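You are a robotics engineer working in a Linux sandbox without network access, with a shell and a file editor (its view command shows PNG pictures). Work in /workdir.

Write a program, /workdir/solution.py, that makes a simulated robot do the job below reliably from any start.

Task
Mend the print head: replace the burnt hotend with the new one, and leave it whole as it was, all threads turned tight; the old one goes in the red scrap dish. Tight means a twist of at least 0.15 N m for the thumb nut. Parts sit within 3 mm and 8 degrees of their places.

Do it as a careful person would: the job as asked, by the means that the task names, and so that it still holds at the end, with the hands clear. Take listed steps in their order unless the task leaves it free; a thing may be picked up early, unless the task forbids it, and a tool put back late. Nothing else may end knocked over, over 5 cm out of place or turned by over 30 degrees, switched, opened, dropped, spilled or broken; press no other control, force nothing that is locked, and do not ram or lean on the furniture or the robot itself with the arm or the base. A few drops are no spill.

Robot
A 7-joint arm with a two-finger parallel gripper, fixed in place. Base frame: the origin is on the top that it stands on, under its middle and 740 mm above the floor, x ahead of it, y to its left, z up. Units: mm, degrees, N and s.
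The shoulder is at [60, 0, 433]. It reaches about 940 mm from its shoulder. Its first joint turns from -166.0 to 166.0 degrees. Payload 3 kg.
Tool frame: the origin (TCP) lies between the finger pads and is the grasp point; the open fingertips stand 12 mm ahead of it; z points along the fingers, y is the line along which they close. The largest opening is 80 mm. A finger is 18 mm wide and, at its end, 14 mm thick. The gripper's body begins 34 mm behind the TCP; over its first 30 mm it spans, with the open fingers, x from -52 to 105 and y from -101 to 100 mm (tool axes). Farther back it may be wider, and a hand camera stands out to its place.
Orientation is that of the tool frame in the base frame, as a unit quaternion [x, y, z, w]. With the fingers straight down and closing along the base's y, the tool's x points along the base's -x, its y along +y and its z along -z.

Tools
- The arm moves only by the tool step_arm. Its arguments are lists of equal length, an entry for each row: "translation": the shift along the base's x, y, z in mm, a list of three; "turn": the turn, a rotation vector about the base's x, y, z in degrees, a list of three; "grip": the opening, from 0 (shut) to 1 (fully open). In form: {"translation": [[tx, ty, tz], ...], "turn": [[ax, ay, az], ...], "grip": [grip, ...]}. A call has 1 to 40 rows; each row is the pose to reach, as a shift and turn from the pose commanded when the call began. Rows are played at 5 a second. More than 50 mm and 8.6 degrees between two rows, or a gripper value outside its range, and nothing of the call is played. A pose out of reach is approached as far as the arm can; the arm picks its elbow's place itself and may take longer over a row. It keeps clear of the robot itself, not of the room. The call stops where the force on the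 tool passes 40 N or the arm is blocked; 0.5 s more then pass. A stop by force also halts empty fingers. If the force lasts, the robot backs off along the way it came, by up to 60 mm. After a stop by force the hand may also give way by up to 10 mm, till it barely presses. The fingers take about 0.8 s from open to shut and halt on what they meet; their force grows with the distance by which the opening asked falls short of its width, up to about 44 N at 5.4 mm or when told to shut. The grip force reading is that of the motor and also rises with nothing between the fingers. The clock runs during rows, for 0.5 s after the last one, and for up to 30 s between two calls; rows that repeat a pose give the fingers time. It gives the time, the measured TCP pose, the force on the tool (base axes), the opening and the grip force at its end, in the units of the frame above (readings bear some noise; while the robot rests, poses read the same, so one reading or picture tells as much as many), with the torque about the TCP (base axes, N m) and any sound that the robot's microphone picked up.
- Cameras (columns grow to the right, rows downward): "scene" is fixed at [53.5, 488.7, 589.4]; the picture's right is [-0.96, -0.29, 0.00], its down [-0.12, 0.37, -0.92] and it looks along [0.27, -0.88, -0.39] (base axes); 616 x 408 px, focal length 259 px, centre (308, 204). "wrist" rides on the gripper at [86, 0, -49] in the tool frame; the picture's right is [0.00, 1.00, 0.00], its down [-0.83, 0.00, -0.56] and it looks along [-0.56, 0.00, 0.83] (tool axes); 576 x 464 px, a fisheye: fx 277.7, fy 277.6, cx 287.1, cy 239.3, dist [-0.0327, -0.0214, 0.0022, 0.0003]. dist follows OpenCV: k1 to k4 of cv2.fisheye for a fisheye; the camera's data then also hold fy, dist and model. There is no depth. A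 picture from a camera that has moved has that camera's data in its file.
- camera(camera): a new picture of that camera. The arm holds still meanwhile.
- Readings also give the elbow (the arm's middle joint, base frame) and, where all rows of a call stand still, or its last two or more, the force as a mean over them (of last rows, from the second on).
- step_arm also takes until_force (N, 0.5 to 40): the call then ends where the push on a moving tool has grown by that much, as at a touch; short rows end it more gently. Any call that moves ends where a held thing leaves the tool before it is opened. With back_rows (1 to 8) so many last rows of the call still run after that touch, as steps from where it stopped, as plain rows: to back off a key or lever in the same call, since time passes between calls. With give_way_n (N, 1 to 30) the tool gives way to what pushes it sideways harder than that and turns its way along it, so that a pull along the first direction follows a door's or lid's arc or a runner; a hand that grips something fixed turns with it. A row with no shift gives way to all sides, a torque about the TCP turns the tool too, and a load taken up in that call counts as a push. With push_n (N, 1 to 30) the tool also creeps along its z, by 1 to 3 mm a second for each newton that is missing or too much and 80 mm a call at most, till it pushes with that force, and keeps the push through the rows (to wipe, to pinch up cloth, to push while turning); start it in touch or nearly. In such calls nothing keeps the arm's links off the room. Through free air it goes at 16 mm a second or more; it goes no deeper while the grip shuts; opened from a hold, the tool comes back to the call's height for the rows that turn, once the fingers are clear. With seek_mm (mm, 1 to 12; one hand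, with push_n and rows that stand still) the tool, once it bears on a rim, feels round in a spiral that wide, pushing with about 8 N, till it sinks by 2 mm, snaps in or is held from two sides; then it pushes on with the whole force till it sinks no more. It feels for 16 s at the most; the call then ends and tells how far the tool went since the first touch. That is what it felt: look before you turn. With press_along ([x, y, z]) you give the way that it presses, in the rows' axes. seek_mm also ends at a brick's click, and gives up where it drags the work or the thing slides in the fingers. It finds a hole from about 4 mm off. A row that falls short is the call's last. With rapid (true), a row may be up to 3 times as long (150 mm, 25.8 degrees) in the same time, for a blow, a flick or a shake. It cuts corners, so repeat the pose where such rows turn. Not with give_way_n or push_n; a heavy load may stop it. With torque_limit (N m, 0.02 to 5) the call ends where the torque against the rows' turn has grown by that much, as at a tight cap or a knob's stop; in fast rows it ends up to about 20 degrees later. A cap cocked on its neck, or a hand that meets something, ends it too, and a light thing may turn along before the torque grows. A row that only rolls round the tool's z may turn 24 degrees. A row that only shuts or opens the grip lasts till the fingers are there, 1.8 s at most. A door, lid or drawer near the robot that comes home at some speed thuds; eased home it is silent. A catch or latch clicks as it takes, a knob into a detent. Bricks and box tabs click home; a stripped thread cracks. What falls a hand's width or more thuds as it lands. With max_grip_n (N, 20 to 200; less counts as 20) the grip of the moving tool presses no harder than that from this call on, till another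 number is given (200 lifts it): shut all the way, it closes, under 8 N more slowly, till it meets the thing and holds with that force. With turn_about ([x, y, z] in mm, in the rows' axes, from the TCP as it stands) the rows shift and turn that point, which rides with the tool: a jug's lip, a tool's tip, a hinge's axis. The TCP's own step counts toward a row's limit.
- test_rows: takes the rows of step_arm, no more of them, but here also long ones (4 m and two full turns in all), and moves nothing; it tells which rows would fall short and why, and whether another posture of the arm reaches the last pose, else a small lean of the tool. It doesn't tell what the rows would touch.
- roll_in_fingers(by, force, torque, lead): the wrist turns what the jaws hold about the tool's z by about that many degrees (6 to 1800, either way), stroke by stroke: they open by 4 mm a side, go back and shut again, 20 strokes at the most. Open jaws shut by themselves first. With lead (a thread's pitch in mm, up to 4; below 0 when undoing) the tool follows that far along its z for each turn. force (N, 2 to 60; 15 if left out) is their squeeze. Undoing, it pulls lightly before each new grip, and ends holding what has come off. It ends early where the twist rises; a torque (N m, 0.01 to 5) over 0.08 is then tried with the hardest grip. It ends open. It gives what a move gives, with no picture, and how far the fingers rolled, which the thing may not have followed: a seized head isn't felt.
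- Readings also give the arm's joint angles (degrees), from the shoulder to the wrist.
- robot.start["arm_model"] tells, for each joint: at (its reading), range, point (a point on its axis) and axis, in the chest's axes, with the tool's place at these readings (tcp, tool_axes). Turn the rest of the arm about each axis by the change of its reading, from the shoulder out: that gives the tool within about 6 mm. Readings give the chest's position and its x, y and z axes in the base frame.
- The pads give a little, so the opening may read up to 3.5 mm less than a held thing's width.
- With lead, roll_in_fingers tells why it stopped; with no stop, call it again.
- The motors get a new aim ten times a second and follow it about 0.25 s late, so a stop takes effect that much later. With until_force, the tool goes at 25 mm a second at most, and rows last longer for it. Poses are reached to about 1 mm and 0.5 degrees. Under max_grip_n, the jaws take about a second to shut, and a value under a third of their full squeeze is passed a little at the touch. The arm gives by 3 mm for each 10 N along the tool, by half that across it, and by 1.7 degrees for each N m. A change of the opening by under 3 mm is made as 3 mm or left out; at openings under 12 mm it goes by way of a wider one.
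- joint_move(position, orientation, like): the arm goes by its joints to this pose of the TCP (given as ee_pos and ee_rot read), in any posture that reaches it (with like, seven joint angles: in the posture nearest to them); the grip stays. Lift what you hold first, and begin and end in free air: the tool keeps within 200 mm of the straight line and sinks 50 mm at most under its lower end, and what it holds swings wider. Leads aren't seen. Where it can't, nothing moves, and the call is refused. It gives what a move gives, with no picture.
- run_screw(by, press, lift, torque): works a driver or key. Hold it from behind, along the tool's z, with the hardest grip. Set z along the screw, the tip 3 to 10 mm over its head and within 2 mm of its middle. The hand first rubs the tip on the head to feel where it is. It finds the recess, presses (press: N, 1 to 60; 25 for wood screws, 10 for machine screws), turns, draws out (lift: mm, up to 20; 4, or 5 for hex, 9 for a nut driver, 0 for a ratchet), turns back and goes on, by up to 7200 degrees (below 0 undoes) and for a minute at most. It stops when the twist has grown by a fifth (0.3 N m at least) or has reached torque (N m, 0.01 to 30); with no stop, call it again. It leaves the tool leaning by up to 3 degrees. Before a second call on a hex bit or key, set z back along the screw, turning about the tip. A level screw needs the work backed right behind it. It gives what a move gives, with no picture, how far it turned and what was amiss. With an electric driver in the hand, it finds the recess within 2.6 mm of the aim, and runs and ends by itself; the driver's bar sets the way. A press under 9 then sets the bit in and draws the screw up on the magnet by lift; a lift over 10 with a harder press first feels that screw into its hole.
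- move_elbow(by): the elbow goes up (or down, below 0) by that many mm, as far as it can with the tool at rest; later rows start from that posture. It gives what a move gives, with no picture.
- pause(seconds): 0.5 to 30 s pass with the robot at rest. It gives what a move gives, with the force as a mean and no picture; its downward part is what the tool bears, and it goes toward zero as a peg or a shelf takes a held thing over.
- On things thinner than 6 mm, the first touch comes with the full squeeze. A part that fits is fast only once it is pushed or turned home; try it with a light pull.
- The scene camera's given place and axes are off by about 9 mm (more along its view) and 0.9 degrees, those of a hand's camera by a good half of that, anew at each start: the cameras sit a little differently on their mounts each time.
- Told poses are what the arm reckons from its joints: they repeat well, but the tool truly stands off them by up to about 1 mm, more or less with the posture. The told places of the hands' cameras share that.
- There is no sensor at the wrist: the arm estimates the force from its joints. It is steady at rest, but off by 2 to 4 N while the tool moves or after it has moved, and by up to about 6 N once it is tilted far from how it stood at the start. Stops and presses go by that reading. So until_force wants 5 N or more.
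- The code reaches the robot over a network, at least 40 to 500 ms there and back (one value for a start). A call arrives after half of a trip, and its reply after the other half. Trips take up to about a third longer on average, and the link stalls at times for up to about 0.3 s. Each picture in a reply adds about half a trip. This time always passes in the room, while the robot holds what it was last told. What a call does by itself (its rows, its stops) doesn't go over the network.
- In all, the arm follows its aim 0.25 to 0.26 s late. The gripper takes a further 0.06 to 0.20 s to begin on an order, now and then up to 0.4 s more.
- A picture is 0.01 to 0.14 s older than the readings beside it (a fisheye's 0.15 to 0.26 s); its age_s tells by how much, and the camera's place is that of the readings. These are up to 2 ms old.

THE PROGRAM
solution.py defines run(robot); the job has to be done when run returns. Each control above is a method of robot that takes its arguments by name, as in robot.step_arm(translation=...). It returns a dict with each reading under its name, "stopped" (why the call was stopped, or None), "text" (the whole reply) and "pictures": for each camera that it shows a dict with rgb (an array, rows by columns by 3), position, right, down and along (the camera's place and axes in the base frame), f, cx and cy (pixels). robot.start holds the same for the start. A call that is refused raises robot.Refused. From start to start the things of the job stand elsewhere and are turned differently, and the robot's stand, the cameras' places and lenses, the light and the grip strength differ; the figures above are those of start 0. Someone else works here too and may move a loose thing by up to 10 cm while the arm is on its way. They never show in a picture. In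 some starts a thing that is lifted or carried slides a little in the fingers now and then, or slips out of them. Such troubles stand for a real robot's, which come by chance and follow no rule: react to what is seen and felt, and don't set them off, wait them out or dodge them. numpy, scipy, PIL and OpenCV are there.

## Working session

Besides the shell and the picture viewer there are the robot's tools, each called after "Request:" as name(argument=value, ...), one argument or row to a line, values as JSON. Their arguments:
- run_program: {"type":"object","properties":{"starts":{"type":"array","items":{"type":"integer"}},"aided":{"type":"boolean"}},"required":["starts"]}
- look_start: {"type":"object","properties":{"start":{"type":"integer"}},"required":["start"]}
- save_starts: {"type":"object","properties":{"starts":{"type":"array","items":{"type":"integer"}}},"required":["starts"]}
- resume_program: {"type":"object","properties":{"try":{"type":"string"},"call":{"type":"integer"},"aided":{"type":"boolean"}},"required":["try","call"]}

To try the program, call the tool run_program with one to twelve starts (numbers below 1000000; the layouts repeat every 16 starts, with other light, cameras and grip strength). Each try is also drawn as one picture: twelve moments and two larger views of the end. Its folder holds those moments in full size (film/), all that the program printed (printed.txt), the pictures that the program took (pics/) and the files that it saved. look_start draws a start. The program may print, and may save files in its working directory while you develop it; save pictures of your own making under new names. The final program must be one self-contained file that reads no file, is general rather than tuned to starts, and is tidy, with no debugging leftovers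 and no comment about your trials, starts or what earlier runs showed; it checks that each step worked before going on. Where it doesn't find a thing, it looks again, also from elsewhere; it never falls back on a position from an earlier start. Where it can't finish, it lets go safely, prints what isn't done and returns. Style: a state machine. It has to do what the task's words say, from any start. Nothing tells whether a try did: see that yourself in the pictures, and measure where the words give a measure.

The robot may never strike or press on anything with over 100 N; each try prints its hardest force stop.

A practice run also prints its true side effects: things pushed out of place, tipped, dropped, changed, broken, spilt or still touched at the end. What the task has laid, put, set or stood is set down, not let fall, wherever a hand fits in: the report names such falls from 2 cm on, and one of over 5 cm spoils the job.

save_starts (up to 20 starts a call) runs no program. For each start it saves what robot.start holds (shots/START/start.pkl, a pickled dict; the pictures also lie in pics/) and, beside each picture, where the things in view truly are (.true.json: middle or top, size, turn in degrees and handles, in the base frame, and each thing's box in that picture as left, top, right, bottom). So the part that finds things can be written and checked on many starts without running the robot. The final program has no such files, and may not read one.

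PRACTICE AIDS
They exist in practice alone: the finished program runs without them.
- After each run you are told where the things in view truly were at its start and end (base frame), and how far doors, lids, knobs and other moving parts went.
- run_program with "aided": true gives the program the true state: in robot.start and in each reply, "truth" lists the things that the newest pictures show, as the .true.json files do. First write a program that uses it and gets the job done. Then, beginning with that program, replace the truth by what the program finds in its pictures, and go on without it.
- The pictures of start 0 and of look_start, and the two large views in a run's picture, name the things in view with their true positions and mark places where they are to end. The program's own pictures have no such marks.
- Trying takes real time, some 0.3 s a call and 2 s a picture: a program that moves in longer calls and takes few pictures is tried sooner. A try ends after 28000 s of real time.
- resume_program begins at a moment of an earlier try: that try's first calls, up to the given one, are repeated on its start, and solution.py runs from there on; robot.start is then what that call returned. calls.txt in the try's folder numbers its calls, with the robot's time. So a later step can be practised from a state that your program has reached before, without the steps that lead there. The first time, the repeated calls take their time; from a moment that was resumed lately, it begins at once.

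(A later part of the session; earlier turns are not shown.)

```bash
cd /workdir/dev; sed -n 420,830p p4_job.py
```

```text
            sighting = best_fit([arm.look()], kind, [part.frame], FIRM, self.bodies(part), tool[:3, :3])
            LOG.seat(self, sighting)  # dev
            part.seat = sighting.frame if sighting.sure else part.frame
        if part is self.nut:
            self.unscrew()
        self.hold = inverse(tool) @ part.frame
        arm.shut(kind.width)
        LOG.gripped(self)  # dev
        return State.LIFT

    def roll_nut(self, turns, height, torque):
        """Turn the nut clockwise, or back, in strokes about the middle of the wrist's range."""
        arm = self.arm
        tool = hand_down(*self.nut.seat[:2, 3], height, 0)
        arm.travel(arm.with_roll(tool, -90 * np.sign(turns)))
        return arm.roll(360 * turns, self.PITCH * np.sign(turns), torque)

    def unscrew(self):
        for done in range(0, 12, 2):
            if "come off" in self.roll_nut(-2, self.NUT_HEIGHT + min(done, 4) * self.PITCH, 0.6):
                return
        raise Trouble("it does not come off its thread")

    def plan_grip(self, part, bodies):
        """The best grip on a loose part that the hand has room for among the bodies, or None."""
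        return cheapest(
            [(cost + self.effort(grip.tool), grip) for cost, grip in grips_on(part.kind, part.frame)],
            lambda grip: self.crowding([grip.tool @ pose(z=-back) for back in (0, 20, self.HOVER)],
                                       grip.opening, bodies))

    def pick_up(self):
        """Find a loose part, look at it from close by until it stays put, and grip it."""
        arm, part = self.arm, self.part
        arm.open()
        self.search(part)
        settled = False
        for _ in range(5):
            before, grip = part.frame, self.plan_grip(part, self.bodies(part))
            if grip is None:
                return State.MAKE_ROOM
            self.go(grip.tool @ pose(z=-self.HOVER))
            if settled:
                break
            if self.sight(part, [self.review(arm.look())]):
                settled = max(part.kind.misfit(before, part.frame)) < 8
            else:
                self.vain.append(grip.tool)
                self.search(part)
        else:
            raise Trouble("it looks different each time")
        self.vain.append(grip.tool)
        self.reach_for(grip)
        self.hold = inverse(arm.tool) @ part.frame
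        arm.shut(grip.width)
        self.vain = []
        LOG.gripped(self)  # dev
        return State.LIFT

    def make_room(self):
        """Turn to a loose neighbour that is in the fingers' way, if moving that would help."""
        for other in self.loose_things():
            if (other is not self.dish and self.plan_grip(self.part, self.bodies(self.part, other))
                    and self.plan_grip(other, self.bodies(other))):
                self.part, self.purpose = other, State.PARK
                return State.PICK_UP
        return State.SHOVE

    def plan_shove(self):
        """The first and the last pose of the tool in the best stroke, or None."""
        model, frame, bodies = *self.part.body, self.bodies(self.part)

        def room(shift):
            moved = shifted(frame, shift + (0, 0, 3))
            return min(self.ground.gap(carry(moved, model.corners)),
                       *[gap_of_bodies((model, moved), body, 70) for body in bodies], 70)

        def leeway(shift):
            middle = carry(frame, [model.middle]) + shift
            return min(self.ground.gap(middle), distance_to(middle, bodies))

        options, at_first, least = [], room(np.zeros(3)), min(leeway(0), 12) - 3
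        for way in np.pad(ring(24), ((0, 0), (0, 1))) @ self.head[:3, :3].T:
            shifts = list(itertools.takewhile(lambda shift: leeway(shift) > least,
                                              [length * way for length in range(30, 151, 15)]))
            merits = [(room(shift) - at_first) / 5 - i / 4 for i, shift in enumerate(shifts)]
            if merits:
                stroke = shifts[np.argmax(merits)] + 5 * way
                options += [(cost - max(merits) + self.effort(start), (start, shifted(start, stroke)))
                            for cost, start in pushes_on(model, frame, way)]
        return cheapest(options, lambda stroke: self.crowding(
            [stroke[0], stroke[0] @ pose(z=-25), stroke[0] @ pose(z=-self.HOVER)]
            + self.arm.path(*stroke, step=20)[::-1], 0, bodies))

    def shove(self):
        """Push a part that is hemmed in out into the open, with the shut fingertips."""
        arm, part = self.arm, self.part
        stroke = self.plan_shove()
        if stroke is None:
            part.place = Place.UNKNOWN
            raise Trouble("the fingers have no room to get at it")
        start, end = stroke
        LOG.note("shove", LOG.rel(self.head, part.frame), LOG.rel(self.head, start), (end - start)[:3, 3] @ self.head[:3, :3])  # dev
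        self.vain.append(start)
        self.go(start @ pose(z=-self.HOVER))
        self.reach_for(Grip(start, 0, 0))
        arm.touches(end, 10, step=5)
        part.frame, part.place = shifted(part.frame, (arm.tool - start)[:3, 3]), Place.UNKNOWN
        raise Trouble("it was hemmed in, and has been pushed")

    def lift(self):
        """Draw the part back, slowly till it is free, and take it up."""
        arm = self.arm
        self.part.place = Place.HAND
        self.laid &= self.part is not self.old
        arm.move(arm.aim @ pose(z=-20), step=4)
        arm.move(lifted_to(arm.aim, self.CRUISE), step=25)
        return self.purpose

    # -------- states: putting a part down

    def plan_set_down(self, spots, level, bodies, cost_of):
        """The best pose of the tool for standing the part on one of some (cost, place) spots."""
        kind, opening = self.part.kind, min(self.arm.width + 12, Arm.SPAN)
        options = []
        for tilt, yaw in itertools.product(TILTS, range(0, 360, 15)):
            tool = hand_down(0, 0, 0, bearing(self.head[:3, 0]) + yaw) @ pose(turn=(0, tilt, 0))
            middle = carry(tool @ self.hold, kind.model.middle)
            bottom = min(lowest(kind.model, tool @ self.hold), lowest(finger_model(round(opening)), tool) - 2.1)
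            tool = shifted(tool, (-middle[0], -middle[1], level - bottom))
            if lowest(PALM, tool) > level + 4:
                options += [(cost + self.effort(at) + cost_of(at @ self.hold), at)
                            for cost, at in ((cost, shifted(tool, (*xy, 0))) for cost, xy in spots)]

        def crowding(tool):
            body = kind.model, raised(tool @ self.hold, 4)
            if min(gap_of_bodies(body, other) for other in bodies) < 3:
                return np.inf
            return self.crowding([tool, raised(tool, 30)], opening, bodies)

        tool = cheapest(options, crowding)
        if tool is None:
            raise Trouble("there is no room to put it down")
        return tool

    def set_down(self, tool, leeway):
        """Lower the part till it stands, at most that much higher than planned, and let go."""
        arm = self.arm
        self.go(raised(tool, 30))
        if not arm.touches(raised(tool, -10), 6, step=2) or arm.tool[2, 3] > tool[2, 3] + leeway:
            raise Trouble("it has not come down where it should")
        LOG.down(self, tool)  # dev
        self.let_go()

    def let_go(self):
        arm = self.arm
        self.part.frame, self.part.place, self.hold = arm.tool @ self.hold, Place.UNKNOWN, None
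        arm.open(arm.width + 12)
        arm.move(arm.aim @ pose(z=-30), step=10)

    def abandon(self):
        """Lower the part onto whatever is below it, and let go there."""
        self.arm.touches(raised(self.arm.aim, -self.arm.aim[2, 3]), 6, step=4)
        self.let_go()

    def park(self):
        """Stand the part on bare table in front of the head, as upright as the hold allows."""
        arm, kind = self.arm, self.part.kind
        places = [carry(self.head, (x, y, 0)) for x in range(-200, 201, 50) for y in (-160, -200, -240)]
        places.sort(key=lambda place: np.linalg.norm(place - self.head[:3, 3]))

        def cost_of(frame):
            upright = pose(*frame[:3, 3], bearing(frame[:3, 0]))
            return lean(frame) / 8 + min(arm.strain(upright @ kind.grip), 2) + 0.3 * (
                gap_between(upright, self.head)[1] / 90 if not kind.round else 0)

        for _ in range(8):
            bodies = self.bodies(self.part)
            free = [place[:2] for place in places
                    if self.ground.room(place) > 50 and distance_to([place + (0, 0, 10)], bodies) > 65]
            tool = self.plan_set_down([(i / 10, xy) for i, xy in enumerate(free[:6])], 0, bodies, cost_of)
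            place = carry(tool @ self.hold, kind.model.middle) * (1, 1, 0)
            view = self.look_from(lifted_to(tool, self.CRUISE))
            hold = self.hold
            self.hold_is_steady(view)
            self.review(view)
            if not is_bare(view, place, [(kind.model, view.tool @ self.hold)]):
                places = [other for other in places if np.linalg.norm(other - place) > 55]
            elif (max(kind.misfit(self.hold, hold)) < 6
                  and self.clearance(tool, arm.width + 12, self.bodies(self.part)) > 0):
                self.set_down(tool, 30)
                self.part.place = Place.TABLE
                return State.CHOOSE
        raise Trouble("there is no bare place for it")

    def discard(self):
        """Lay the burnt hotend in the dish, once that is seen from right above."""
        self.search(self.dish)
        for _ in range(6):
            before = self.dish.frame
            spots = [(np.hypot(x, y) / 40, carry(before, (x, y, 0))[:2])
                     for x in (-36, -18, 0, 18, 36) for y in (-22, -11, 0, 11, 22)]
            tool = self.plan_set_down(spots, DISH_FLOOR, self.bodies(self.old),
                                      lambda frame: abs(frame[2, 1]) * 5)
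            view = self.look_from(lifted_to(tool, self.CRUISE))
            hold = self.hold
            self.hold_is_steady(view)
            if not self.sight(self.dish, [view]):
                self.search(self.dish)
            elif max(*gap_between(before, self.dish.frame), *gap_between(hold, self.hold)) < 6:
                self.set_down(tool, 14)
                self.laid = True
                return State.LOCATE
        raise Trouble("the dish looks different each time")

    # -------- states: building up

    def insert(self):
        """Bring the part to its seat. If it sits badly in the fingers, take it anew first."""
        arm, part, kind = self.arm, self.part, self.part.kind
        seat = self.head @ kind.seat if part.seat is None else part.seat
        usual = inverse(kind.grip)
        self.hold = kind.twin_nearest(self.hold, usual)
        if kind.misfit(self.hold, usual)[1] < 12:
            steady = self.hold_is_steady(self.look_from(raised(seat @ kind.grip, 40)))
            distance, angle = kind.misfit(self.hold, usual)
            if steady and distance < 4 and angle < 6:
                return self.seat_part(seat @ inverse(self.hold))
        raise Trouble("it has to be taken anew")

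    def seat_part(self, goal):
        part = self.part
        {self.new: self.seat_hotend, self.clamp: self.seat_clamp,
         self.nut: self.start_nut, self.duct: self.seat_duct}[part](goal)
        LOG.seated(self, goal)  # dev
        if part is self.nut:
            return State.TIGHTEN
        self.let_go()
        return State.VERIFY

    def height_over(self, goal):
        return self.arm.tool[2, 3] - goal[2, 3]

    def lower_past(self, rim, depth, goals):
        """Try the goals in turn till the part sinks past a rim that high over its seat."""
        arm = self.arm
        for goal in goals:
            arm.settle(raised(goal, rim + 2.5))
            arm.touches(raised(arm.aim, -depth - 4), 7, step=1)
            LOG.tried(self, goal)  # dev
            if self.height_over(goal) < rim - depth / 2:
                return shifted(goal, (arm.tool - goal)[:3, 3] * (1, 1, 0))
        raise Trouble("it does not go in")

    def seat_hotend(self, goal):
        """Feel for the rib with the hotend's neck, centre the neck on it and lower it."""
        arm, along = self.arm, self.head[:3, 1]
        for shift in (0, 2, -2, 4, -4):
            start = shifted(goal, shift * along)
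            arm.settle(raised(start, 8))
            arm.move(raised(arm.aim, -4.8), step=1, until_force=15)
            LOG.tried(self, start)  # dev
            if self.height_over(goal) > 4.8:
                continue
            middle, walls = arm.aim, []
            for side in (1, -1, 1):
                arm.move(shifted(middle, 2.5 * side * along), step=0.7)
                walls.append((arm.tool - start)[:3, 3] @ along)
            LOG.walls(self, start, walls)  # dev
            arm.move(shifted(middle, np.mean(walls[1:]) * along), step=1)
            if walls[2] - walls[1] < 2.2:
                arm.touches(raised(arm.aim, -5), 12, step=1)
                if self.height_over(goal) < 1.5:
                    return
        raise Trouble("its neck does not find the rib")

    def seat_clamp(self, goal):
        """Thread the clamp on the stud, then swing it about that till the pin goes in."""
        goal = self.lower_past(15.3, 3, [shifted(goal, shift) for shift in spiral(1.1, 13)])
        stud = carry(self.head, NUT_KIND.seat[:3, 3])
        goal = self.lower_past(6.6, 3, [nudged(goal, np.array([0, 0, 0, 0, 0, turn]), stud)
                                        for turn in (0, -2, 2, -4, 4)])
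        self.arm.touches(raised(goal, -4), 10, step=1)
        if self.height_over(goal) > 1.5:
            raise Trouble("it does not go all the way down")

    def start_nut(self, goal):
        """Press the nut on the stud and turn it a little, till the thread holds a light pull."""
        arm = self.arm
        for shift in spiral(1.2, 7):
            arm.settle(raised(shifted(goal, shift), 10))
            arm.touches(raised(arm.aim, -9), 7, step=1)
            LOG.tried(self, goal)  # dev
            arm.move(raised(arm.tool, -1.5))
            arm.move(nudged(arm.aim, np.array([0, 0, -0.3, 0, 0, -120]), (arm.aim @ self.hold)[:3, 3]))
            if arm.resists_pull(3.5):
                arm.move(arm.tool)
                return
            arm.move(raised(arm.aim, 5))
        raise Trouble("its thread does not take")

    def seat_duct(self, goal):
        """Lower the duct between its guides and press it till it snaps home."""
        arm = self.arm
        goal = self.lower_past(3.8, 2.4, [shifted(goal, shift) for shift in spiral(0.9, 13)])
        rest = arm.tool
        for depth in (8, 11, 14):
            press = raised(rest, -depth)
            arm.play(arm.path(arm.aim, press, 1.5) + [press])
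            LOG.note("press", self.height_over(rest), self.height_over(goal), arm.force)  # dev
            if arm.resists_pull(2.5):
                arm.play(arm.path(arm.aim, press, 1.5) + [press])
                LOG.note("press", self.height_over(rest), self.height_over(goal), arm.force)  # dev
                arm.move(raised(arm.tool, -0.5), step=2)
                return
        raise Trouble("it does not snap home")

    def tighten(self):
        """Run the nut down till the twist rises, and try that a second time."""
        self.nut.frame, self.nut.place, self.hold = self.nut.seat, Place.UNKNOWN, None
        self.arm.open(self.arm.width + 12)
        tight = 0
        for _ in range(12):
            ended = self.roll_nut(1, self.NUT_HEIGHT + 0.5, 0.3)
            tight = tight + 1 if "rose to the torque" in ended else 0
            if tight == 2:
                return State.VERIFY
        raise Trouble("it does not get tight")

    # -------- states: checking

    def head_views(self):
        self.go(lifted_to(self.arm.aim, self.CRUISE))
        self.arm.open()
        return [self.look_from(self.over_head(*place)) for place in ((0, 10, 118, 90), (15, 0, 118, 10))]

    def check_seat(self, part, views):
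        """Measure a part on the head, and note whether it sits right."""
        seat = self.head @ part.kind.seat
        sighting = fit_near(views, part.kind, seat, self.bodies(part), LOOSE)
        distance, angle = part.kind.misfit(sighting.frame, seat)
        LOG.checked(self, part, sighting)  # dev
        if not (sighting.sure and distance < 2.2 and angle < 5):
            part.place = Place.UNKNOWN
            raise Trouble(f"the {part.name} does not sit right")
        part.place, part.frame = Place.SEAT, part.kind.twin_nearest(sighting.frame, seat)

    def verify(self):
        self.check_seat(self.part, self.head_views())
        return State.CHOOSE

    def inspect(self):
        """See once more that all is in its place, and take the hand away."""
        if not self.scrap_is_in_dish():
            self.old.place = Place.UNKNOWN
            raise Trouble("the burnt hotend is not in the dish")
        views = self.head_views()
        for part in (self.clamp, self.nut, self.duct):
            self.check_seat(part, views)
        self.go(self.over_head(0, -90, 240, 90))
        print("Done: the head is whole with the new hotend, and the burnt one is in the dish.")
        return State.END

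    # -------- states: when something has gone wrong

    def recover(self):
        """Get clear. A part that is still held is put down; one that is not is looked for."""
        arm = self.arm
        if self.ground is None:
            return State.FIND_HEAD
        if arm.held_width and self.failed not in (State.LIFT, State.RECOVER):
            self.lift()
            return State.DISCARD if self.part is self.old else State.PARK
        if arm.held_width:
            self.abandon()
        elif self.hold is not None:
            part, height = self.part, min(arm.tool[2, 3], 40)
            self.let_go()
            part.frame = raised(part.frame, height - part.frame[2, 3])
            LOG.dropped(self)  # dev
        else:
            arm.move(arm.aim @ pose(z=-30), step=10)
        return State.CHOOSE

    def give_up(self):
        """Put down what is held, take the hand away, and say what is left undone."""
        arm = self.arm
        for step in (self.lift, self.park, self.abandon):
            with contextlib.suppress(Trouble, arm.robot.Refused):
                if arm.held_width:
                    step()
        with contextlib.suppress(Trouble, arm.robot.Refused):
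            if not arm.held_width:
                arm.open(arm.width + 12)
            arm.move(lifted_to(arm.aim, 240))
        for thing in (self.old, *self.stack):
            if thing.place is not (Place.DISH if thing is self.old else Place.SEAT):
                print(f"Not done: the {thing.name} is {thing.place.value}.")
        return State.END


def run(robot):
    Job(robot).run()
```

```bash
cd /workdir/dev; cat log.py; cat h1.py; cat x1.py; cat tl.py; cat build.py ex.py ed.py s.sh t5.py; ls /workdir /workdir/*/ | head -80
```

```text
class Log:
    def __init__(s):
        import pickle, time
        s.pk = pickle; s.events = []; s.saves = {}; s.n = 0; s.job = None; s.calls = 0; s.truth = None; s.clock = 0; s.file = None
        np.set_printoptions(precision=2, suppress=True, linewidth=200)
    def out(s, *a):
        if s.file is None: s.file = open("log.txt", "w")
        print(*a, file=s.file, flush=True)
    def rel(s, f, t):
        d = inverse(f) @ t; return np.round(np.r_[d[:3, 3], turn_between(np.eye(4), d)], 2)
    def note(s, *a): s.out("   ", *[round(x, 2) if isinstance(x, float) else x for x in a])
    def call(s, arm, r):
        s.calls += 1; s.clock = r.get("clock")
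        snd = [l for l in r["text"].split("\n") if l.startswith("sound") or "rolled" in l]
        h = s.job.head if s.job and s.job.head is not None else np.eye(4)
        s.out("        .", s.calls - 1, s.clock, carry(inverse(h), arm.tool[:3, 3]).round(1), "yaw", round(tilt_and_yaw(inverse(h) @ arm.tool)[1]), "J3", arm.joints[2], "J7", arm.joints[6], "F", arm.force, "w", arm.width, arm.stopped[:90], *snd)
        if any(l.startswith("sound") for l in snd): s.note("SOUND", *snd)
    def picture(s, arm, p):
        s.calls += 1; s.n += 1
        d = {k: v for k, v in p.items() if k != "rgb"}
        s.events.append(dict(lens=d, tool=arm.tool, width=arm.width, mount=arm.mount, call=s.calls - 1, head=s.job.head, hold=s.job.hold, part=s.job.part and s.job.part.name, state=s.st,
                             things={t.name: (t.frame, t.place.name, t.seat) for t in (s.job.old, s.job.dish, *s.job.stack)}))
        s.pk.dump(s.events, open("events.pkl", "wb")); s.out("      pic", s.n - 1, "call", s.calls - 1)
    def state(s, job, st):
        s.job = job; s.st = st.value; s.out(st.value, job.part.name if job.part else "", "call", s.calls - 1, "t", s.clock)
        if st.value == "choose":
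            s.saves[s.calls - 1] = dict(head=job.head, mount=job.arm.mount, votes=job.ground.votes.astype(np.int16), things={t.name: (t.frame, t.place.name, t.seat) for t in (job.old, job.dish, *job.stack)})
            s.pk.dump(s.saves, open("saves.pkl", "wb"))
    def trouble(s, job, st):
        import traceback
        s.out("TROUBLE", traceback.format_exc().strip().split("\n")[-1]); return st
    def sighting(s, t, l, a, g):
        d = lambda g: (s.rel(s.job.head, g.frame), g.support, g.agreement, "" if g.sure else "UNSURE") if g else ("NONE",)
        s.note("sight", t.name, *d(g), *(("askew won; lying", *d(l)) if g is a and a else ("| askew", *d(a)) if a else ()))
    def held(s, job, v, g): s.note("held", job.part.name, s.rel(v.tool @ job.hold, g.frame), "vs usual", s.rel(v.tool @ inverse(job.part.kind.grip), g.frame), g.support, g.agreement, "" if g.sure else "UNSURE")
    def head(s, job, sup): s.note("head", s.rel(np.eye(4), job.head), "mount", s.rel(np.eye(4), job.arm.mount), np.array(sup))
    def seat(s, job, g): s.note("seat", job.part.name, s.rel(job.part.frame, g.frame), g.support, g.agreement, "" if g.sure else "UNSURE")
    def gripped(s, job): s.note("gripped", job.part.name, s.rel(job.part.frame, job.arm.tool @ job.hold), job.arm.width, job.arm.force)
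    def down(s, job, t): s.note("down", s.rel(job.head, job.arm.tool @ job.hold))
    def dropped(s, job):
        s.note("dropped at", s.rel(job.head, job.part.frame))
    def where(s, job): return s.rel(job.head @ job.part.kind.seat, job.arm.tool @ job.hold)
    def seated(s, job, goal): s.note("seated", job.part.name, s.where(job), "from goal", s.rel(goal @ job.hold, job.arm.tool @ job.hold), job.arm.force)
    def tried(s, job, goal): s.note("tried", s.rel(job.head @ job.part.kind.seat, goal @ job.hold)[[0, 1, 2, 5]], "->", s.where(job)[[0, 1, 2, 5]], job.arm.force)
    def walls(s, job, start, w): s.note("walls", np.array(w), s.where(job))
    def checked(s, job, p, g): s.note("checked", p.name, s.rel(job.head @ p.kind.seat, g.frame), g.support, g.agreement, "" if g.sure else "UNSURE")


LOG = Log()


class Test(Job):
    """Practice only: lets parts go in mid-carry, to try the recovery."""
    DROPS = {"burnt hotend": 1, "new hotend": 1, "clamp": 1, "thumb nut": 2, "fan duct": 2}

    def __init__(s, robot):
        super().__init__(robot); s.left = dict(s.DROPS); s.rng = np.random.default_rng(int(abs(robot.start["pictures"]["wrist"]["rgb"].astype(int).sum())) + SEED)

    def drop(s):
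        arm, rng = s.arm, s.rng
        s.left[s.part.name] -= 1; s.setbacks[s.part] = 0
        seat = lifted_to(s.head @ s.part.kind.seat @ s.part.kind.grip, s.CRUISE)
        far = shifted(seat, s.head[:3, :3] @ ((130, -20, 0) if s.part is s.old else (rng.uniform(-120, 120), -130, 0)))
        far = far @ pose(turn=(0, rng.uniform(-25, 25), rng.uniform(-20, 20)))
        a, b = (seat, far) if rng.random() < .6 or s.part is s.old else (far, seat)
        s.go(a); rows = arm.path(arm.aim, b, 20); k = rng.integers(len(rows)); rows += [b] * 2; st = arm.aim; w = arm.width
        LOG.out("DROP", s.part.name, "at", carry(inverse(s.head), rows[k][:3, 3]).round(), "out" if a is seat else "in")
        arm.aim = b; arm.held_width = None
        arm._read(arm.robot.step_arm(translation=[(r[:3, 3] - st[:3, 3]).tolist() for r in rows], turn=[turn_between(st, r).tolist() for r in rows],
                                     grip=[0 if i < k else min(1, (w + 14) / 80) for i in range(len(rows))]))
        arm.play([b] * 5)
        raise Trouble("it has slipped out of the fingers (test)")

    def seat_part(s, goal):
        if s.left[s.part.name] > 0: s.drop()
        return super().seat_part(goal)

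    def discard(s):
        if s.left[s.part.name] > 0: s.drop()
        return super().discard()


SEED = 0
def run(robot):
    Test(robot).run()

def run(robot):
    j=Job(robot); LOG.job=j; arm=j.arm
    print(robot.start["arm_model"]["range"], robot.start["arm_model"]["point"])
    arm.travel(pose(*arm.shoulder[:2],0,60)@hand_down(420,0,200,0))
    shown=set()
    for r in (220,270,320,370,420,500):
        row=''
        for az,tilt in ((0,0),(0,25),(0,45),(90,25),(90,45),(180,25),(180,45),(270,45)):
            cell=''
            for yaw in (0,90,180,270):
                g=pose(*arm.shoulder[:2],0,60)@pose(r,0,20)@pose(turn=pose(yaw=az)[:3,1]*-tilt)@hand_down(0,0,0,yaw)
                if abs(arm.roll_for(g))>150: cell+=' '; continue
                up=lifted_to(g,130); P=arm.path(arm.aim,up,unwind=True); P=P[3::4]+[up,g]
                st=arm.aim
                try: t=robot.test_rows(translation=[(p[:3,3]-st[:3,3]).tolist() for p in P],turn=[turn_between(st,p).tolist() for p in P],grip=[1]*len(P))
                except robot.Refused as e: t={'text':'REF '+str(e)}
                import re
                key=re.sub(r'[-\d.]+','#',t['text'])[:150]
                if key not in shown and len(shown)<7: shown.add(key); print(r,az,tilt,yaw,{k:v for k,v in t.items() if k!='pictures'})
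                cell+=('s' if 'short' in t['text'] and 'no row' not in t['text'].lower() else '.') if arm.strain(g)<9 else ('S' if 'short' in t['text'] and 'no row' not in t['text'].lower() else 'o')
            row+=cell+'|'
        print(r,row)
import sys,glob,pickle,re,time
sys.path.insert(0,'/workdir/dev')
exec(''.join(open(f'/workdir/dev/{f}').read() for f in sorted(glob.glob('p[1234]_*.py',root_dir='/workdir/dev'))))
exec(open('/workdir/dev/log.py').read()); LOG.out=lambda *a:None
from vw import load,save,grid
np.set_printoptions(precision=2,suppress=True,linewidth=200)
def mk(p,mount=np.eye(4),w=None):
    t=np.eye(4); t[:3,:3]=Rotation.from_quat(p['ee_rot']).as_matrix(); t[:3,3]=p['ee_pos']
    return View(p,t,w or p.get('width') or 80,mount)
def sdir(s): return f'/workdir/runs/{"009" if s<8 else "010"}_start{s}'
def true(p,n):
    for k in p['truth']:
        if k['name']==n: return k
def rel(f,t):
    d=inverse(f)@t; return np.round(np.r_[d[:3,3],turn_between(np.eye(4),d)],2)
def overlay(v,bodies,c=None,half=90,s=4,extra=()):
    c=v.project(carry(bodies[0][1],bodies[0][0].middle) if c is None else c)
    M=np.array([[s,0,(half-c[0])*s],[0,s,(half-c[1])*s]]); im=cv2.warpAffine(v.lens['rgb'],M,(2*half*s,2*half*s),flags=cv2.INTER_CUBIC)
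    im=(255*(im/255.)**.7).astype(np.uint8)
    P=match_edges(v,list(bodies),list(extra),2)[0]
    for a,b in (v.project(P)-c+half)*s: cv2.circle(im,(int(round(a)),int(round(b))),1,(0,255,0),-1)
    return im
import os
KINDS={'burnt hotend':BURNT_KIND,'new hotend':HOTEND_KIND,'clamp':CLAMP_KIND,'thumb nut':NUT_KIND,'fan duct':DUCT_KIND,'scrap dish':DISH_KIND}
class Run:
    def __init__(s,name):
        s.d=glob.glob(f'/workdir/runs/{name}*')[0] if not os.path.isdir(f'/workdir/runs/{name}') else f'/workdir/runs/{name}'; s.ev=load(s.d+'/events.pkl')
        s.files=sorted(glob.glob(s.d+'/pics/*_wrist.png'),key=lambda f:int(os.path.basename(f).split('_')[0]))[-len(s.ev):]
    def view(s,i):
        e=s.ev[i]; return View(dict(e['lens'],rgb=cv2.imread(s.files[i])[...,::-1].copy()),e['tool'],e['width'],e['mount'])
    def bodies(s,i,without=None):
        e=s.ev[i]; return [(CARRIAGE,e['head']),(UNDERSIDE,e['head'])]+[(KINDS[n].model,t[0]) for n,t in e['things'].items() if n!=without and t[0] is not None]
    def list(s):
        for i,e in enumerate(s.ev): print(i,e['call'],os.path.basename(s.files[i]),e['state'],e['part'],e['width'])
class Fake:
    start=load(glob.glob('/workdir/shots/*/start.pkl')[0])
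    class Refused(Exception): pass
def job_at(r,i):
    LOG.call=lambda *a:None
    j=Job(Fake); e=r.ev[i]; j.head=e['head']; j.arm.tool=j.arm.aim=e['tool']; j.arm.width=e['width']; j.hold=e['hold']; j.arm.mount=e['mount']
    for t in (j.old,j.dish,*j.stack):
        t.frame,p,t.seat=e['things'][t.name]; t.place=Place[p]
        if t.name==e['part']: j.part=t
    j.ground=Ground(j.head[:3,3])
    for k,q in enumerate(r.ev[:i+1]):
        if q['state']=='measure_head':
            v=r.view(k); v.frame=v.told@e['mount']; j.ground.add(v,r.bodies(min(m for m,z in enumerate(r.ev) if z['state']=='take_off')))
    LOG.job=j
    return j
def crop(v,P,half=50,s=4,g=.8):
    c=v.project(P); M=np.array([[s,0,(half-c[0])*s],[0,s,(half-c[1])*s]]); im=cv2.warpAffine(v.lens['rgb'],M,(2*half*s,2*half*s),flags=cv2.INTER_CUBIC)
    return (255*(im/255.)**g).astype(np.uint8)
def maskim(v):
    im=(v.lens['rgb']*0.25).astype(np.uint8)
    for k,c in dict(table=(110,90,60),black=(0,0,90),red=(255,0,0),orange=(255,150,0),yellow=(255,255,0),blue=(0,160,255)).items(): im[v.colours[k]]=c
    return im
def cropim(im,c,half=50,s=4):
    M=np.array([[s,0,(half-c[0])*s],[0,s,(half-c[1])*s]],float); return cv2.warpAffine(im,M,(int(2*half*s),int(2*half*s)),flags=cv2.INTER_NEAREST)
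import sys,glob,re
src=''.join(open(f).read() for f in sorted(glob.glob('/workdir/dev/p[1-9]_*.py')))
if 'final' in sys.argv: src=''.join(l for l in src.splitlines(True) if not l.rstrip().endswith('# dev'))
else: src+=open('/workdir/dev/log.py').read()
compile(src,'solution.py','exec'); open('/workdir/solution.py','w').write(src); print(len(src.splitlines()),'lines')
import sys,glob
src=''.join(open(f).read() for f in sorted(glob.glob('/workdir/dev/p[1-9]_*.py')))+open('/workdir/dev/log.py').read()+open(sys.argv[1]).read()
compile(src,'solution.py','exec'); open('/workdir/solution.py','w').write(src)
class Ed:
    def __init__(s,f): s.f='/workdir/dev/'+f; s.s=open(s.f).read()
    def rep(s,a,b):
        assert s.s.count(a)==1,(s.s.count(a),a); s.s=s.s.replace(a,b); s.save()
    def span(s,a,b,new):
        i=s.s.index(a); assert s.s.count(a)==1,a; j=s.s.index(b,i+1); s.s=s.s[:i]+new+s.s[j:]; s.save()
    def save(s): open(s.f,'w').write(s.s)
#!/bin/bash
for d in /workdir/runs/$1*; do echo "== $d"; grep -v '^      pic' $d/log.txt | grep -v '^        \.' | grep -v '^choose\|^lift\|^    firm' | sed 's/  */ /g; s/<run_path>.//' | cut -c1-${2:-200}; done
from tl import *
name=sys.argv[1]; r=Run(name); i=[k for k,e in enumerate(r.ev) if e['state']=='pick_up' and e['part']=='thumb nut'][0]
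j=job_at(r,i); h=j.head; j.hold=None
part={'nut':j.nut,'duct':j.duct,'clamp':j.clamp,'new':j.new}[sys.argv[2]]; j.part=part; k=part.kind
for t in j.stack[j.stack.index(part):]: t.place=Place.UNKNOWN
for t in j.stack[:j.stack.index(part)]: t.place=Place.SEAT; t.frame=h@t.kind.seat
rng=np.random.default_rng(0); t0=time.time(); n=0
for y in range(150,-71,-20):
    row=''
    for x in range(-130,131,20):
        P=carry(h,(x,y,0)); f=k.lying(*P[:2],rng.uniform(0,360),k.rests[rng.integers(len(k.rests))]); part.frame=f
        B=j.bodies(part)
        if min(gap_of_bodies((k.model,f),b) for b in B)<0 or j.ground.gap(carry(f,k.model.corners))<0: row+="   #"; continue
        n+=1
        g=j.plan_grip(part,B); s=None if g else j.plan_shove(); row+=f"{180-lean(g.tool):4.0f}" if g else "   X" if s is None else " s"+"%02d"%(round(bearing((s[1]-s[0])[:3,3]@h[:3,:3])%360/30) or 12)
    print(f'{y:4}',row,flush=True)
print((time.time()-t0)/n)
/workdir:
dev
pics
runs
shots
solution.py
start0
view

/workdir/dev/:
bak
base.py
build.py
cal.pkl
cal0.py
cal_old.pkl
cam14.npy
cam14b.npy
cs.pkl
cs.py
cs2.py
cs3.pkl
cs3.py
cs4.py
cs5.py
e1.py
e10.py
e11.py
e12.py
e13.py
e2.py
e20.py
e3.py
e4.py
e5.py
e6.py
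e7.py
e8.py
e9.py
ed.py
ex.py
g.py
geo.py
h1.py
log.py
old_p1.py
old_p2.py
p1_shapes.py
p2_vision.py
p3_arm.py
p4_job.py
s.sh
s1.py
s2.py
shape.json
shape.py
t1.py
t2.py
t3.py
t4.py
t5.py
tl.py
vw.py
x1.py
xb.py

/workdir/pics/:

/workdir/runs/:
002_start1
004_start14
005_start14
006_start14
007_start14
008_start14
009_start0
009_start1
009_start2
009_start3
009_start4
```

```bash
cd /workdir/runs; ls | tail -22; cat 031*/printed.txt | cut -c1-900; cat 031*/calls.txt | tail -5 | cut -c1-300
```

```text
027_start4
027_start5
027_start6
027_start8
027_start9
028_start10
028_start11
028_start12
028_start13
028_start15
028_start16
028_start4
028_start6
029_start10
029_start13
029_start4
029_start6
030_start10
030_start13
030_start4
030_start6
031_start10
[[-164.0, 164.0], [-99.0, 99.0], [-164.0, 164.0], [6.0, 174.0], [-164.0, 164.0], [-33.0, 179.0], [-209.0, 119.0]] [[60.0, 0.0, 0.0], [60.0, 0.0, 0.0], [47.2, 17.7, 315.3], [12.3, 92.2, 309.7], [-134.3, 409.3, 130.2], [-134.3, 409.3, 130.2], [-170.9, 489.3, 23.1]]
220 0 0 0 {'stopped': None, 'text': "would fall short: row 3 (row 3: the arm would meet the robot's body; short by 96.0 mm and 0.0 degrees; no clear posture reaches the last pose from here)", 'would fall short': "row 3 (row 3: the arm would meet the robot's body; short by 96.0 mm and 0.0 degrees; no clear posture reaches the last pose from here)", 'truth': [{'name': 'new hotend', 'centre': [59.0, 417.0, 11.0], 'size': [22.0, 68.0, 22.0], 'yaw': 114.0, 'tilt': 0, 'foot_top_z': [0.0, 22.0]}, {'name': 'hotend clamp', 'centre': [128.0, 508.0, 67.0], 'size': [56.0, 16.0, 17.0], 'yaw': 45.0, 'tilt': 0, 'foot_top_z': [58.0, 75.0]}, {'name': 'thumb nut', 'centre': [143.0, 522.0, 78.0], 'size': [24.0, 24.0, 20.0], 'yaw': 45.0, 'tilt': 0, 'foot_top_z': [68.0, 88.0]}, {'name':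 'fan duct', 'centre': [149.0, 487.0, 55.0], 'size': [41.0, 30.0, 42.0], 'yaw': 45.0, 'tilt': 0, 'foot_top_z': [34.0, 76.0]}
220 0 0 180 {'stopped': None, 'text': 'would fall short: row 6, 7 (row 6: joint 4, 7 at its end (1 is at the shoulder); short by 23.0 mm and 19.0 degrees; no clear posture reaches the last pose from here)', 'would fall short': 'row 6, 7 (row 6: joint 4, 7 at its end (1 is at the shoulder); short by 23.0 mm and 19.0 degrees; no clear posture reaches the last pose from here)', 'truth': [{'name': 'new hotend', 'centre': [59.0, 417.0, 11.0], 'size': [22.0, 68.0, 22.0], 'yaw': 114.0, 'tilt': 0, 'foot_top_z': [0.0, 22.0]}, {'name': 'hotend clamp', 'centre': [128.0, 508.0, 67.0], 'size': [56.0, 16.0, 17.0], 'yaw': 45.0, 'tilt': 0, 'foot_top_z': [58.0, 75.0]}, {'name': 'thumb nut', 'centre': [143.0, 522.0, 78.0], 'size': [24.0, 24.0, 20.0], 'yaw': 45.0, 'tilt': 0, 'foot_top_z': [68.0, 88.0]}, {'name': 'fan duct', 'centre': [149.0, 487.0, 55.0], 'size': [41.0, 30.0, 42.0], 'yaw': 45.0, 'tilt': 0,
220 0 25 0 {'stopped': None, 'text': "would fall short: row 2, 3 (row 2: the arm would meet the robot's body; short by 47.0 mm and 5.0 degrees; no clear posture reaches the last pose from here)", 'would fall short': "row 2, 3 (row 2: the arm would meet the robot's body; short by 47.0 mm and 5.0 degrees; no clear posture reaches the last pose from here)", 'truth': [{'name': 'new hotend', 'centre': [59.0, 417.0, 11.0], 'size': [22.0, 68.0, 22.0], 'yaw': 114.0, 'tilt': 0, 'foot_top_z': [0.0, 22.0]}, {'name': 'hotend clamp', 'centre': [128.0, 508.0, 67.0], 'size': [56.0, 16.0, 17.0], 'yaw': 45.0, 'tilt': 0, 'foot_top_z': [58.0, 75.0]}, {'name': 'thumb nut', 'centre': [143.0, 522.0, 78.0], 'size': [24.0, 24.0, 20.0], 'yaw': 45.0, 'tilt': 0, 'foot_top_z': [68.0, 88.0]},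 {'name': 'fan duct', 'centre': [149.0, 487.0, 55.0], 'size': [41.0, 30.0, 42.0], 'yaw': 45.0, 'tilt': 0, 'foot_top_z': [34.0,
220 0 25 90 {'stopped': None, 'text': "would fall short: row 4, 5, 6 (row 4: the arm would meet the robot's body; short by 22.0 mm and 10.0 degrees; no clear posture reaches the last pose from here)", 'would fall short': "row 4, 5, 6 (row 4: the arm would meet the robot's body; short by 22.0 mm and 10.0 degrees; no clear posture reaches the last pose from here)", 'truth': [{'name': 'new hotend', 'centre': [59.0, 417.0, 11.0], 'size': [22.0, 68.0, 22.0], 'yaw': 114.0, 'tilt': 0, 'foot_top_z': [0.0, 22.0]}, {'name': 'hotend clamp', 'centre': [128.0, 508.0, 67.0], 'size': [56.0, 16.0, 17.0], 'yaw': 45.0, 'tilt': 0, 'foot_top_z': [58.0, 75.0]}, {'name': 'thumb nut', 'centre': [143.0, 522.0, 78.0], 'size': [24.0, 24.0, 20.0], 'yaw': 45.0, 'tilt': 0, 'foot_top_z': [68.0, 88.0]}, {'name': 'fan duct', 'centre': [149.0, 487.0, 55.0], 'size': [41.0, 30.0, 42.0], 'yaw': 45.0, 'tilt': 0, 'foot_top_z
220 0 25 180 {'stopped': None, 'text': 'would fall short: row 5, 6, 7, 8, 9 (row 5: joint 4, 6 at its end (1 is at the shoulder); short by 22.0 mm and 18.0 degrees; no clear posture reaches the last pose from here)', 'would fall short': 'row 5, 6, 7, 8, 9 (row 5: joint 4, 6 at its end (1 is at the shoulder); short by 22.0 mm and 18.0 degrees; no clear posture reaches the last pose from here)', 'truth': [{'name': 'new hotend', 'centre': [59.0, 417.0, 11.0], 'size': [22.0, 68.0, 22.0], 'yaw': 114.0, 'tilt': 0, 'foot_top_z': [0.0, 22.0]}, {'name': 'hotend clamp', 'centre': [128.0, 508.0, 67.0], 'size': [56.0, 16.0, 17.0], 'yaw': 45.0, 'tilt': 0, 'foot_top_z': [58.0, 75.0]}, {'name': 'thumb nut', 'centre': [143.0, 522.0, 78.0], 'size': [24.0, 24.0, 20.0], 'yaw': 45.0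, 'tilt': 0, 'foot_top_z': [68.0, 88.0]}, {'name': 'fan duct', 'centre': [149.0, 487.0, 55.0], 'size': [41.0, 30.0, 42.0], 'yaw
220 0 45 90 {'stopped': None, 'text': "would fall short: row 4, 5, 6, 7 (row 4: the arm would meet the robot's body; short by 19.0 mm and 9.0 degrees; no clear posture reaches the last pose from here)", 'would fall short': "row 4, 5, 6, 7 (row 4: the arm would meet the robot's body; short by 19.0 mm and 9.0 degrees; no clear posture reaches the last pose from here)", 'truth': [{'name': 'new hotend', 'centre': [59.0, 417.0, 11.0], 'size': [22.0, 68.0, 22.0], 'yaw': 114.0, 'tilt': 0, 'foot_top_z': [0.0, 22.0]}, {'name': 'hotend clamp', 'centre': [128.0, 508.0, 67.0], 'size': [56.0, 16.0, 17.0], 'yaw': 45.0, 'tilt': 0, 'foot_top_z': [58.0, 75.0]}, {'name': 'thumb nut', 'centre': [143.0, 522.0, 78.0], 'size': [24.0, 24.0, 20.0], 'yaw': 45.0, 'tilt': 0, 'foot_top_z': [68.0, 88.0]}, {'name': 'fan duct', 'centre': [149.0, 487.0, 55.0], 'size': [41.0, 30.0, 42.0], 'yaw': 45.0, 'tilt': 0, 'foot_t
220 90 25 90 {'stopped': None, 'text': "would fall short: row 6 (row 6: the arm would meet the robot's body; short by 99.0 mm and 0.0 degrees; no clear posture reaches the last pose from here; it does with the tool turned by [-24.0, 14.0, 13.0] degrees about the base axes)", 'would fall short': "row 6 (row 6: the arm would meet the robot's body; short by 99.0 mm and 0.0 degrees; no clear posture reaches the last pose from here; it does with the tool turned by [-24.0, 14.0, 13.0] degrees about the base axes)", 'truth': [{'name': 'new hotend', 'centre': [59.0, 417.0, 11.0], 'size': [22.0, 68.0, 22.0], 'yaw': 114.0, 'tilt': 0, 'foot_top_z': [0.0, 22.0]}, {'name': 'hotend clamp', 'centre': [128.0, 508.0, 67.0], 'size': [56.0, 16.0, 17.0], 'yaw': 45.0, 'tilt': 0, 'foot_top_z':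 [58.0, 75.0]}, {'name': 'thumb nut', 'centre': [143.0, 522.0, 78.0], 'size': [24.0, 24.0, 20.0], 'yaw': 45.0, 'tilt':
220 ssss|SSSS|SSSS|ssss|ssss|ssss|ssss|ssss|
270 ss.s|SSSS|SSSS|....|....|.s.s|....|ssss|
320 ....|SSoS|SSSS|....|....|....|....|ss.s|
370 ....|oooo|SSSS|....|....|....|....|...s|
420 ....|oooo|SSSS|....|....|....|....|...s|
500 ....|....|SSSS|....|....|....|....|....|
189 26.0 s test_rows
190 26.1 s test_rows
191 26.2 s test_rows
192 26.4 s test_rows
193 26.5 s test_rows
```

```bash
cd /workdir/dev; cat t4.py; mkdir -p bak/v3; cp p?_*.py bak/v3/; ./s.sh 030_start6 190 | grep -v 'reviewed\|0.0 0.0 UNSURE' | sed -n 1,140p
```

```text
from tl import *
for name,part,idx in (('028_start6','fan duct',list(range(35,37))+list(range(38,49))+list(range(50,68))),('028_start4','thumb nut',[9,10,29,30,33,34,35,36,38,39,40,41]),('028_start10','thumb nut',[9,10,26,27,28]),('028_start16','thumb nut',[10,11,37,38])):
    r=Run(name)
    for i in idx:
        v=r.view(i); t=time.time(); s=spot_lying([v],KINDS[part],r.bodies(i,part),None)
        print(name,i,*((rel(r.ev[i]['head'],s.frame).round(),round(lean(s.frame)),round(s.support,2),round(s.agreement,2),'' if s.sure else 'UNSURE') if s else ['none']),round(time.time()-t,1))
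== /workdir/runs/030_start6
find_head call 0 t 0.0
measure_head call 4 t 4.6
 head [145.68 561.4 -0. -0. -0. 44.89] mount [ 8.42 -1.9 -5.5 -0.53 -0.34 0.26] [0.53 0.57 0.45 0.59 0.54]
survey call 19 t 24.6
 sight scrap dish [133.63 -17.11 -0.18 0. 0.01 17.19] 0.36 0.96 
 sight new hotend [-109.24 -11.42 -0.02 0. -0. 156.11] 0.45 0.61 
take_off fan duct call 19 t 24.6
 seat fan duct [-0.11 -0.29 -0.56 0.06 -0.1 -0.07] 0.55 0.65 
 gripped fan duct [ 0.15 -0.3 0.4 0.05 -0.1 -0.02] 40.8 [-0.6 0.6 -0.6]
park fan duct call 28 t 45.3
 held fan duct [-0.4 0.55 -0.85 0.24 0.08 -0.35] vs usual [-0.4 0.55 -0.85 0.24 0.08 -0.35] 0.61 0.71 
 sight new hotend NONE
 down [ -0. -159.02 -0.46 0.29 -0.05 -15.14]
take_off thumb nut call 34 t 62.6
 seat thumb nut [ 0.1 0.61 -0.34 0.14 -0.04 0.07] 0.63 0.81 
 gripped thumb nut [ 0.09 0.64 10.1 -0.32 0.13 82.2 ] 22.8 [-0.4 -0.7 -2. ]
park thumb nut call 51 t 247.4
TROUBLE Trouble: it has slipped out of the fingers
recover thumb nut call 52 t 250.8
 dropped at [ -98.48 -158.58 39.99 0.05 -0.1 1.06]
locate thumb nut call 54 t 253.8
 sight fan duct [ -0.22 -158.55 -0.23 0. 0. -15.2 ] 0.53 0.71 
 sight new hotend [-107.93 -11.76 -0.33 0.01 0. 152.58] 0.49 0.76 
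 sight fan duct [ -0.86 -159.24 0.11 0.01 0.01 -15.19] 0.41 0.46 
 sight thumb nut NONE
 sight new hotend [-108.9 -12.93 -0.03 0. -0.01 152.48] 0.61 0.8 
 sight fan duct [ -0.11 -158.6 -0.2 0.02 0. -15.17] 0.47 0.78 
 sight thumb nut [ 147.13 -212.2 18.97 -168.51 63.27 0.01] 0.54 0.69 
take_off clamp call 62 t 271.3
 seat clamp [ 0.14 -0.01 -0.42 0.01 0.03 0.26] 0.62 0.61 
 gripped clamp [ 0.09 -0.21 0.1 0.15 0.06 0.29] 15.6 [-0.4 -0.4 -0.1]
park clamp call 70 t 290.0
 held clamp [-0.01 0.06 -0.51 -0.05 0.07 -0.25] vs usual [-0.01 0.06 -0.51 -0.05 0.07 -0.25] 0.62 0.87 
 sight scrap dish [134.07 -18.7 -0.01 0. 0. 17.39] 0.47 0.93 
 sight new hotend [-108.16 -11.4 0.02 0. -0.01 152.61] 0.36 0.75 
 sight thumb nut [ 139.26 -208.77 -0.03 -0. 0.01 -142.92] 0.46 0.67 
 sight fan duct [ 0.23 -157.72 -0.04 0. -0. -13.88] 0.45 0.77 
 down [ -99.16 -159.48 -0.92 -0.11 -0.05 30. ]
take_off burnt hotend call 76 t 311.1
 gripped burnt hotend [ 0.4 0.22 0.09 0.2 -0.17 -0.17] 20.8 [-0.5 -0.1 -0.4]
discard burnt hotend call 84 t 326.7
DROP burnt hotend at [ 37. -3. 130.] out
TROUBLE Trouble: it has slipped out of the fingers (test)
recover burnt hotend call 86 t 331.3
 dropped at [131.32 -25.44 40. -20.97 -0.08 14.78]
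locate burnt hotend call 88 t 334.3
 sight scrap dish [135.84 -20.65 0.08 0.01 0. 17.02] 0.35 0.96 
 sight new hotend [-107.77 -12.66 -0.04 0. -0. 152.51] 0.53 0.58 
 sight fan duct [ 0.65 -158.65 -0. 0. 0. -14.75] 0.6 0.74 
 sight scrap dish [135.77 -20.22 -0.43 0. 0.01 17.54] 0.26 0.96 
 sight new hotend NONE
 sight thumb nut [ 135.6 -205.66 0.03 -0. 0. -82.4 ] 0.41 0.67 
 sight fan duct [112.87 127.63 -0. 0. -0. 77.17] 0.17 0.31 UNSURE
 sight burnt hotend NONE
 sight scrap dish [135.3 -18.62 0.07 0. 0. 16.98] 0.34 0.95 
 sight new hotend [-108.29 -11.86 0.03 5.29 -1.34 151.42] 0.5 0.51 
 sight thumb nut [ 134.77 -207.49 0.03 0. 0. -75.1 ] 0.35 0.61 
 sight fan duct [ -0.29 -159.3 -0.04 0. 0. -14. ] 0.43 0.84 
 sight burnt hotend NONE
 sight new hotend [-107.79 -12.39 0. 0. -0. 152.08] 0.37 0.53 
 sight fan duct [ 1.37 -157.61 -0.05 0. 0. -15.13] 0.54 0.64 
 sight scrap dish [134.76 -20.81 -0.15 0. -0. 16.58] 0.27 0.96 
 sight new hotend [-114.7 -9.3 18.85 153.11 -38.42 61.85] 0.53 0.49 
 sight clamp [ -99.37 -159.51 -0.12 0.01 0. 30.02] 0.83 0.77 
 sight thumb nut [ 134.37 -210.85 0.01 0. 0. -96.73] 0.43 0.54 
 sight fan duct [ 0.54 -159.22 -0.07 0.01 0. -14.71] 0.48 0.63 
 sight burnt hotend NONE
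 sight new hotend [-109.49 -12.34 -0. 5.3 -1.33 151.71] 0.53 0.66 
 sight fan duct [ -0.14 -159.63 -0.01 0. 0. -14.13] 0.58 0.58 
 sight new hotend [-122.73 -23.14 0. 0. 0. -49.03] 0.45 0.63 
 sight clamp [ 4.4 271.78 -0.09 0. 0. -15. ] 0.45 0.61 
 sight thumb nut [ 50.93 261.14 0.01 0. 0. -41.13] 0.41 0.59 
 sight fan duct [ 1.06 -158.51 -0.01 0. 0. -13.52] 0.34 0.2 UNSURE
 sight burnt hotend NONE
 sight new hotend [-108.93 -11.2 -0.03 0. -0. 152.57] 0.43 0.83 
 sight clamp [ 4.73 274.34 -0.08 0. 0. -16.79] 0.17 0.0 UNSURE
 sight thumb nut [ 44.02 259.66 -0.03 0. 0. -63.11] 0.57 0.0 UNSURE
 sight fan duct [ 3.06 -160.06 -0. 0. 0. -21.65] 0.89 0.59 
 sight clamp [-100.94 -158.82 -0.12 0. -0. 30.07] 0.66 0.77 
 sight burnt hotend NONE
 sight new hotend [-114.31 -9.26 19.37 156.32 -38.21 56.89] 0.52 0.61 
 sight fan duct [ 1.05 -158.85 -0.01 0. 0. -13.21] 0.42 0.73 
 sight scrap dish [132.41 -20.71 -0.01 0.01 0. 17.06] 0.36 0.96 
 sight new hotend NONE
 sight thumb nut [ 136.35 -203.79 -0. 0. 0. -28.71] 0.39 0.69 
 sight burnt hotend NONE
 sight scrap dish [134.24 -17.63 -0.13 -0. 0.01 16.99] 0.36 0.94 
 sight new hotend [-108.74 -10. -0.05 0.01 -0. 152.35] 0.46 0.68 
 sight thumb nut [ 128.71 -216.73 11.73 43.24 106.07 110.91] 0.67 0.66 
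 sight fan duct [ 0.59 -157.36 -0.07 0. 0. -16.25] 0.46 0.47 
 sight scrap dish [133.76 -19.75 -0.1 0. 0.01 17.11] 0.38 0.95 
 sight new hotend [-108.61 -13.39 -0. 0. -0. 145.35] 0.65 0.67 
 sight thumb nut [ 129.48 -218.59 11.76 -93.76 9.91 -52.02] 0.68 0.53 
 sight fan duct [ 0.27 -158.92 -0.02 0. -0. -12.6 ] 0.38 0.31 UNSURE
 sight burnt hotend [ 274.23 -236.44 -0.02 0. -0. 129.82] 0.32 0.74 | askew [ 272.33 -240.04 26.86 -129.13 77.6 71.38] 0.35 0.72 
pick_up burnt hotend call 116 t 443.9
 sight burnt hotend [ 275.22 -239.28 -0.06 0. -0.01 134.3 ] 0.6 0.76 
 sight scrap dish [134.87 -21.68 0.04 0.01 -0. 16.9 ] 0.3 0.75 
 sight burnt hotend [ 275.11 -239.77 -0.07 0. -0.01 134.08] 0.67 0.82 
 gripped burnt hotend [-0.1 -0. 0.2 0. 0. 0. ] 20.6 [-1. 1. -1.4]
discard burnt hotend call 128 t 483.4
 sight new hotend [-107.75 -12.65 0. 0. -0. 152.77] 0.45 0.5 
 sight clamp [-114.51 421.32 8.14 10.9 121.93 121.94] 0.34 0.61 
 sight fan duct [-222.92 279.93 0.1 0. 0. -39.5 ] 0.29 0.33 UNSURE
 sight scrap dish [134.91 -18.53 -0.3 0.01 0. 17.3 ] 0.29 0.95 
 held burnt hotend [ 0.45 -0.1 0.12 0.11 0.01 0.09] vs usual [ -0.37 5.84 2.17 -0.36 -0.3 -179.65] 0.53 0.86 
 sight scrap dish [135.06 -20.08 -0.18 -0. 0. 18.35] 0.26 0.96 
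 down [135.12 -17.94 7.42 1.26 10.34 165.29]
locate burnt hotend call 136 t 509.7
 sight new hotend [-107.35 -12.8 -0.02 0. -0. 152.98] 0.46 0.52 
 sight thumb nut [-39.62 368.11 -0.09 0. 0. -12.34] 0.39 0.58 
 sight fan duct [-228.13 270.06 0.07 0. 0. -48.71] 0.36 0.31 UNSURE
 sight scrap dish [135.04 -18.26 -0.21 0.01 0. 17.24] 0.29 0.94 
pick_up new hotend call 140 t 514.0
 sight clamp [-105.34 -160.43 -0.1 0. 0. 42.41] 0.26 0.47 UNSURE
 sight fan duct [ -0.24 -157.24 -0.01 0. 0. -17.45] 0.59 0.89 
 sight new hotend [-108.61 -11.8 -0.11 0. -0. 152.33] 0.7 0.84 
 sight clamp [-105.23 -161.38 -0.11 0. 0. 29.98] 0.27 0.52 UNSURE
 sight fan duct [ -0.73 -157.92 -0.01 0. 0. -16.96] 0.48 0.97 
 sight new hotend [-108.8 -12.44 -0.11 0. -0.01 151.95] 0.64 0.88 
 gripped new hotend [-0.1 0.03 0.1 -0. 0. -0. ] 20.6 [-1.5 -0.7 -0.9]
insert new hotend call 152 t 550.1
TROUBLE Trouble: it has to be taken anew
recover new hotend call 152 t 550.1
park new hotend call 154 t 553.3
 held new hotend [ 0.17 -0.12 -0.33 -0.15 0.01 0.25] vs usual [ 0.11 6.06 1.27 0.34 0.71 -179.91] 0.6 0.88 
 sight clamp [-100.58 -157.47 -0.13 0. 0. 22.59] 0.38 0.53 
 sight fan duct [ 0.65 -158.77 -0.13 0.01 -0. -15.07] 0.49 0.78 
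 held new hotend [-0.29 -0.52 -0.03 -0.12 0. 0.09] vs usual [ 0.39 6.59 1.24 0.34 0.9 -179.82] 0.55 0.86 
 sight thumb nut [ 125.62 -214.6 11.72 59.96 104.48 119.55] 0.47 0.73 
 sight fan duct [ 1.12 -159.28 -0.15 0. -0.01 -14.62] 0.54 0.51 
 down [ 101.77 -160.7 -0.06 -0.74 -0.15 60.35]
pick_up new hotend call 162 t 579.5
 sight thumb nut [ 124.1 -214.35 11.68 -92.53 9.1 -43.74] 0.43 0.72 
 sight fan duct [ 1.8 -158.88 -0.05 0. 0.01 -15.42] 0.34 0.54 
 sight new hotend [ 101.96 -160.29 -0.16 0. -0. 60.1 ] 0.71 0.75 
 sight thumb nut [ 129.31 -218.7 11.57 58.19 106.72 120.94] 0.45 0.6 
 sight fan duct [ 1.21 -159.35 -0.03 0. 0. -15.66] 0.69 0.89 
 sight new hotend [ 101.16 -160.41 -0.19 0. -0. 59.64] 0.64 0.75 
```

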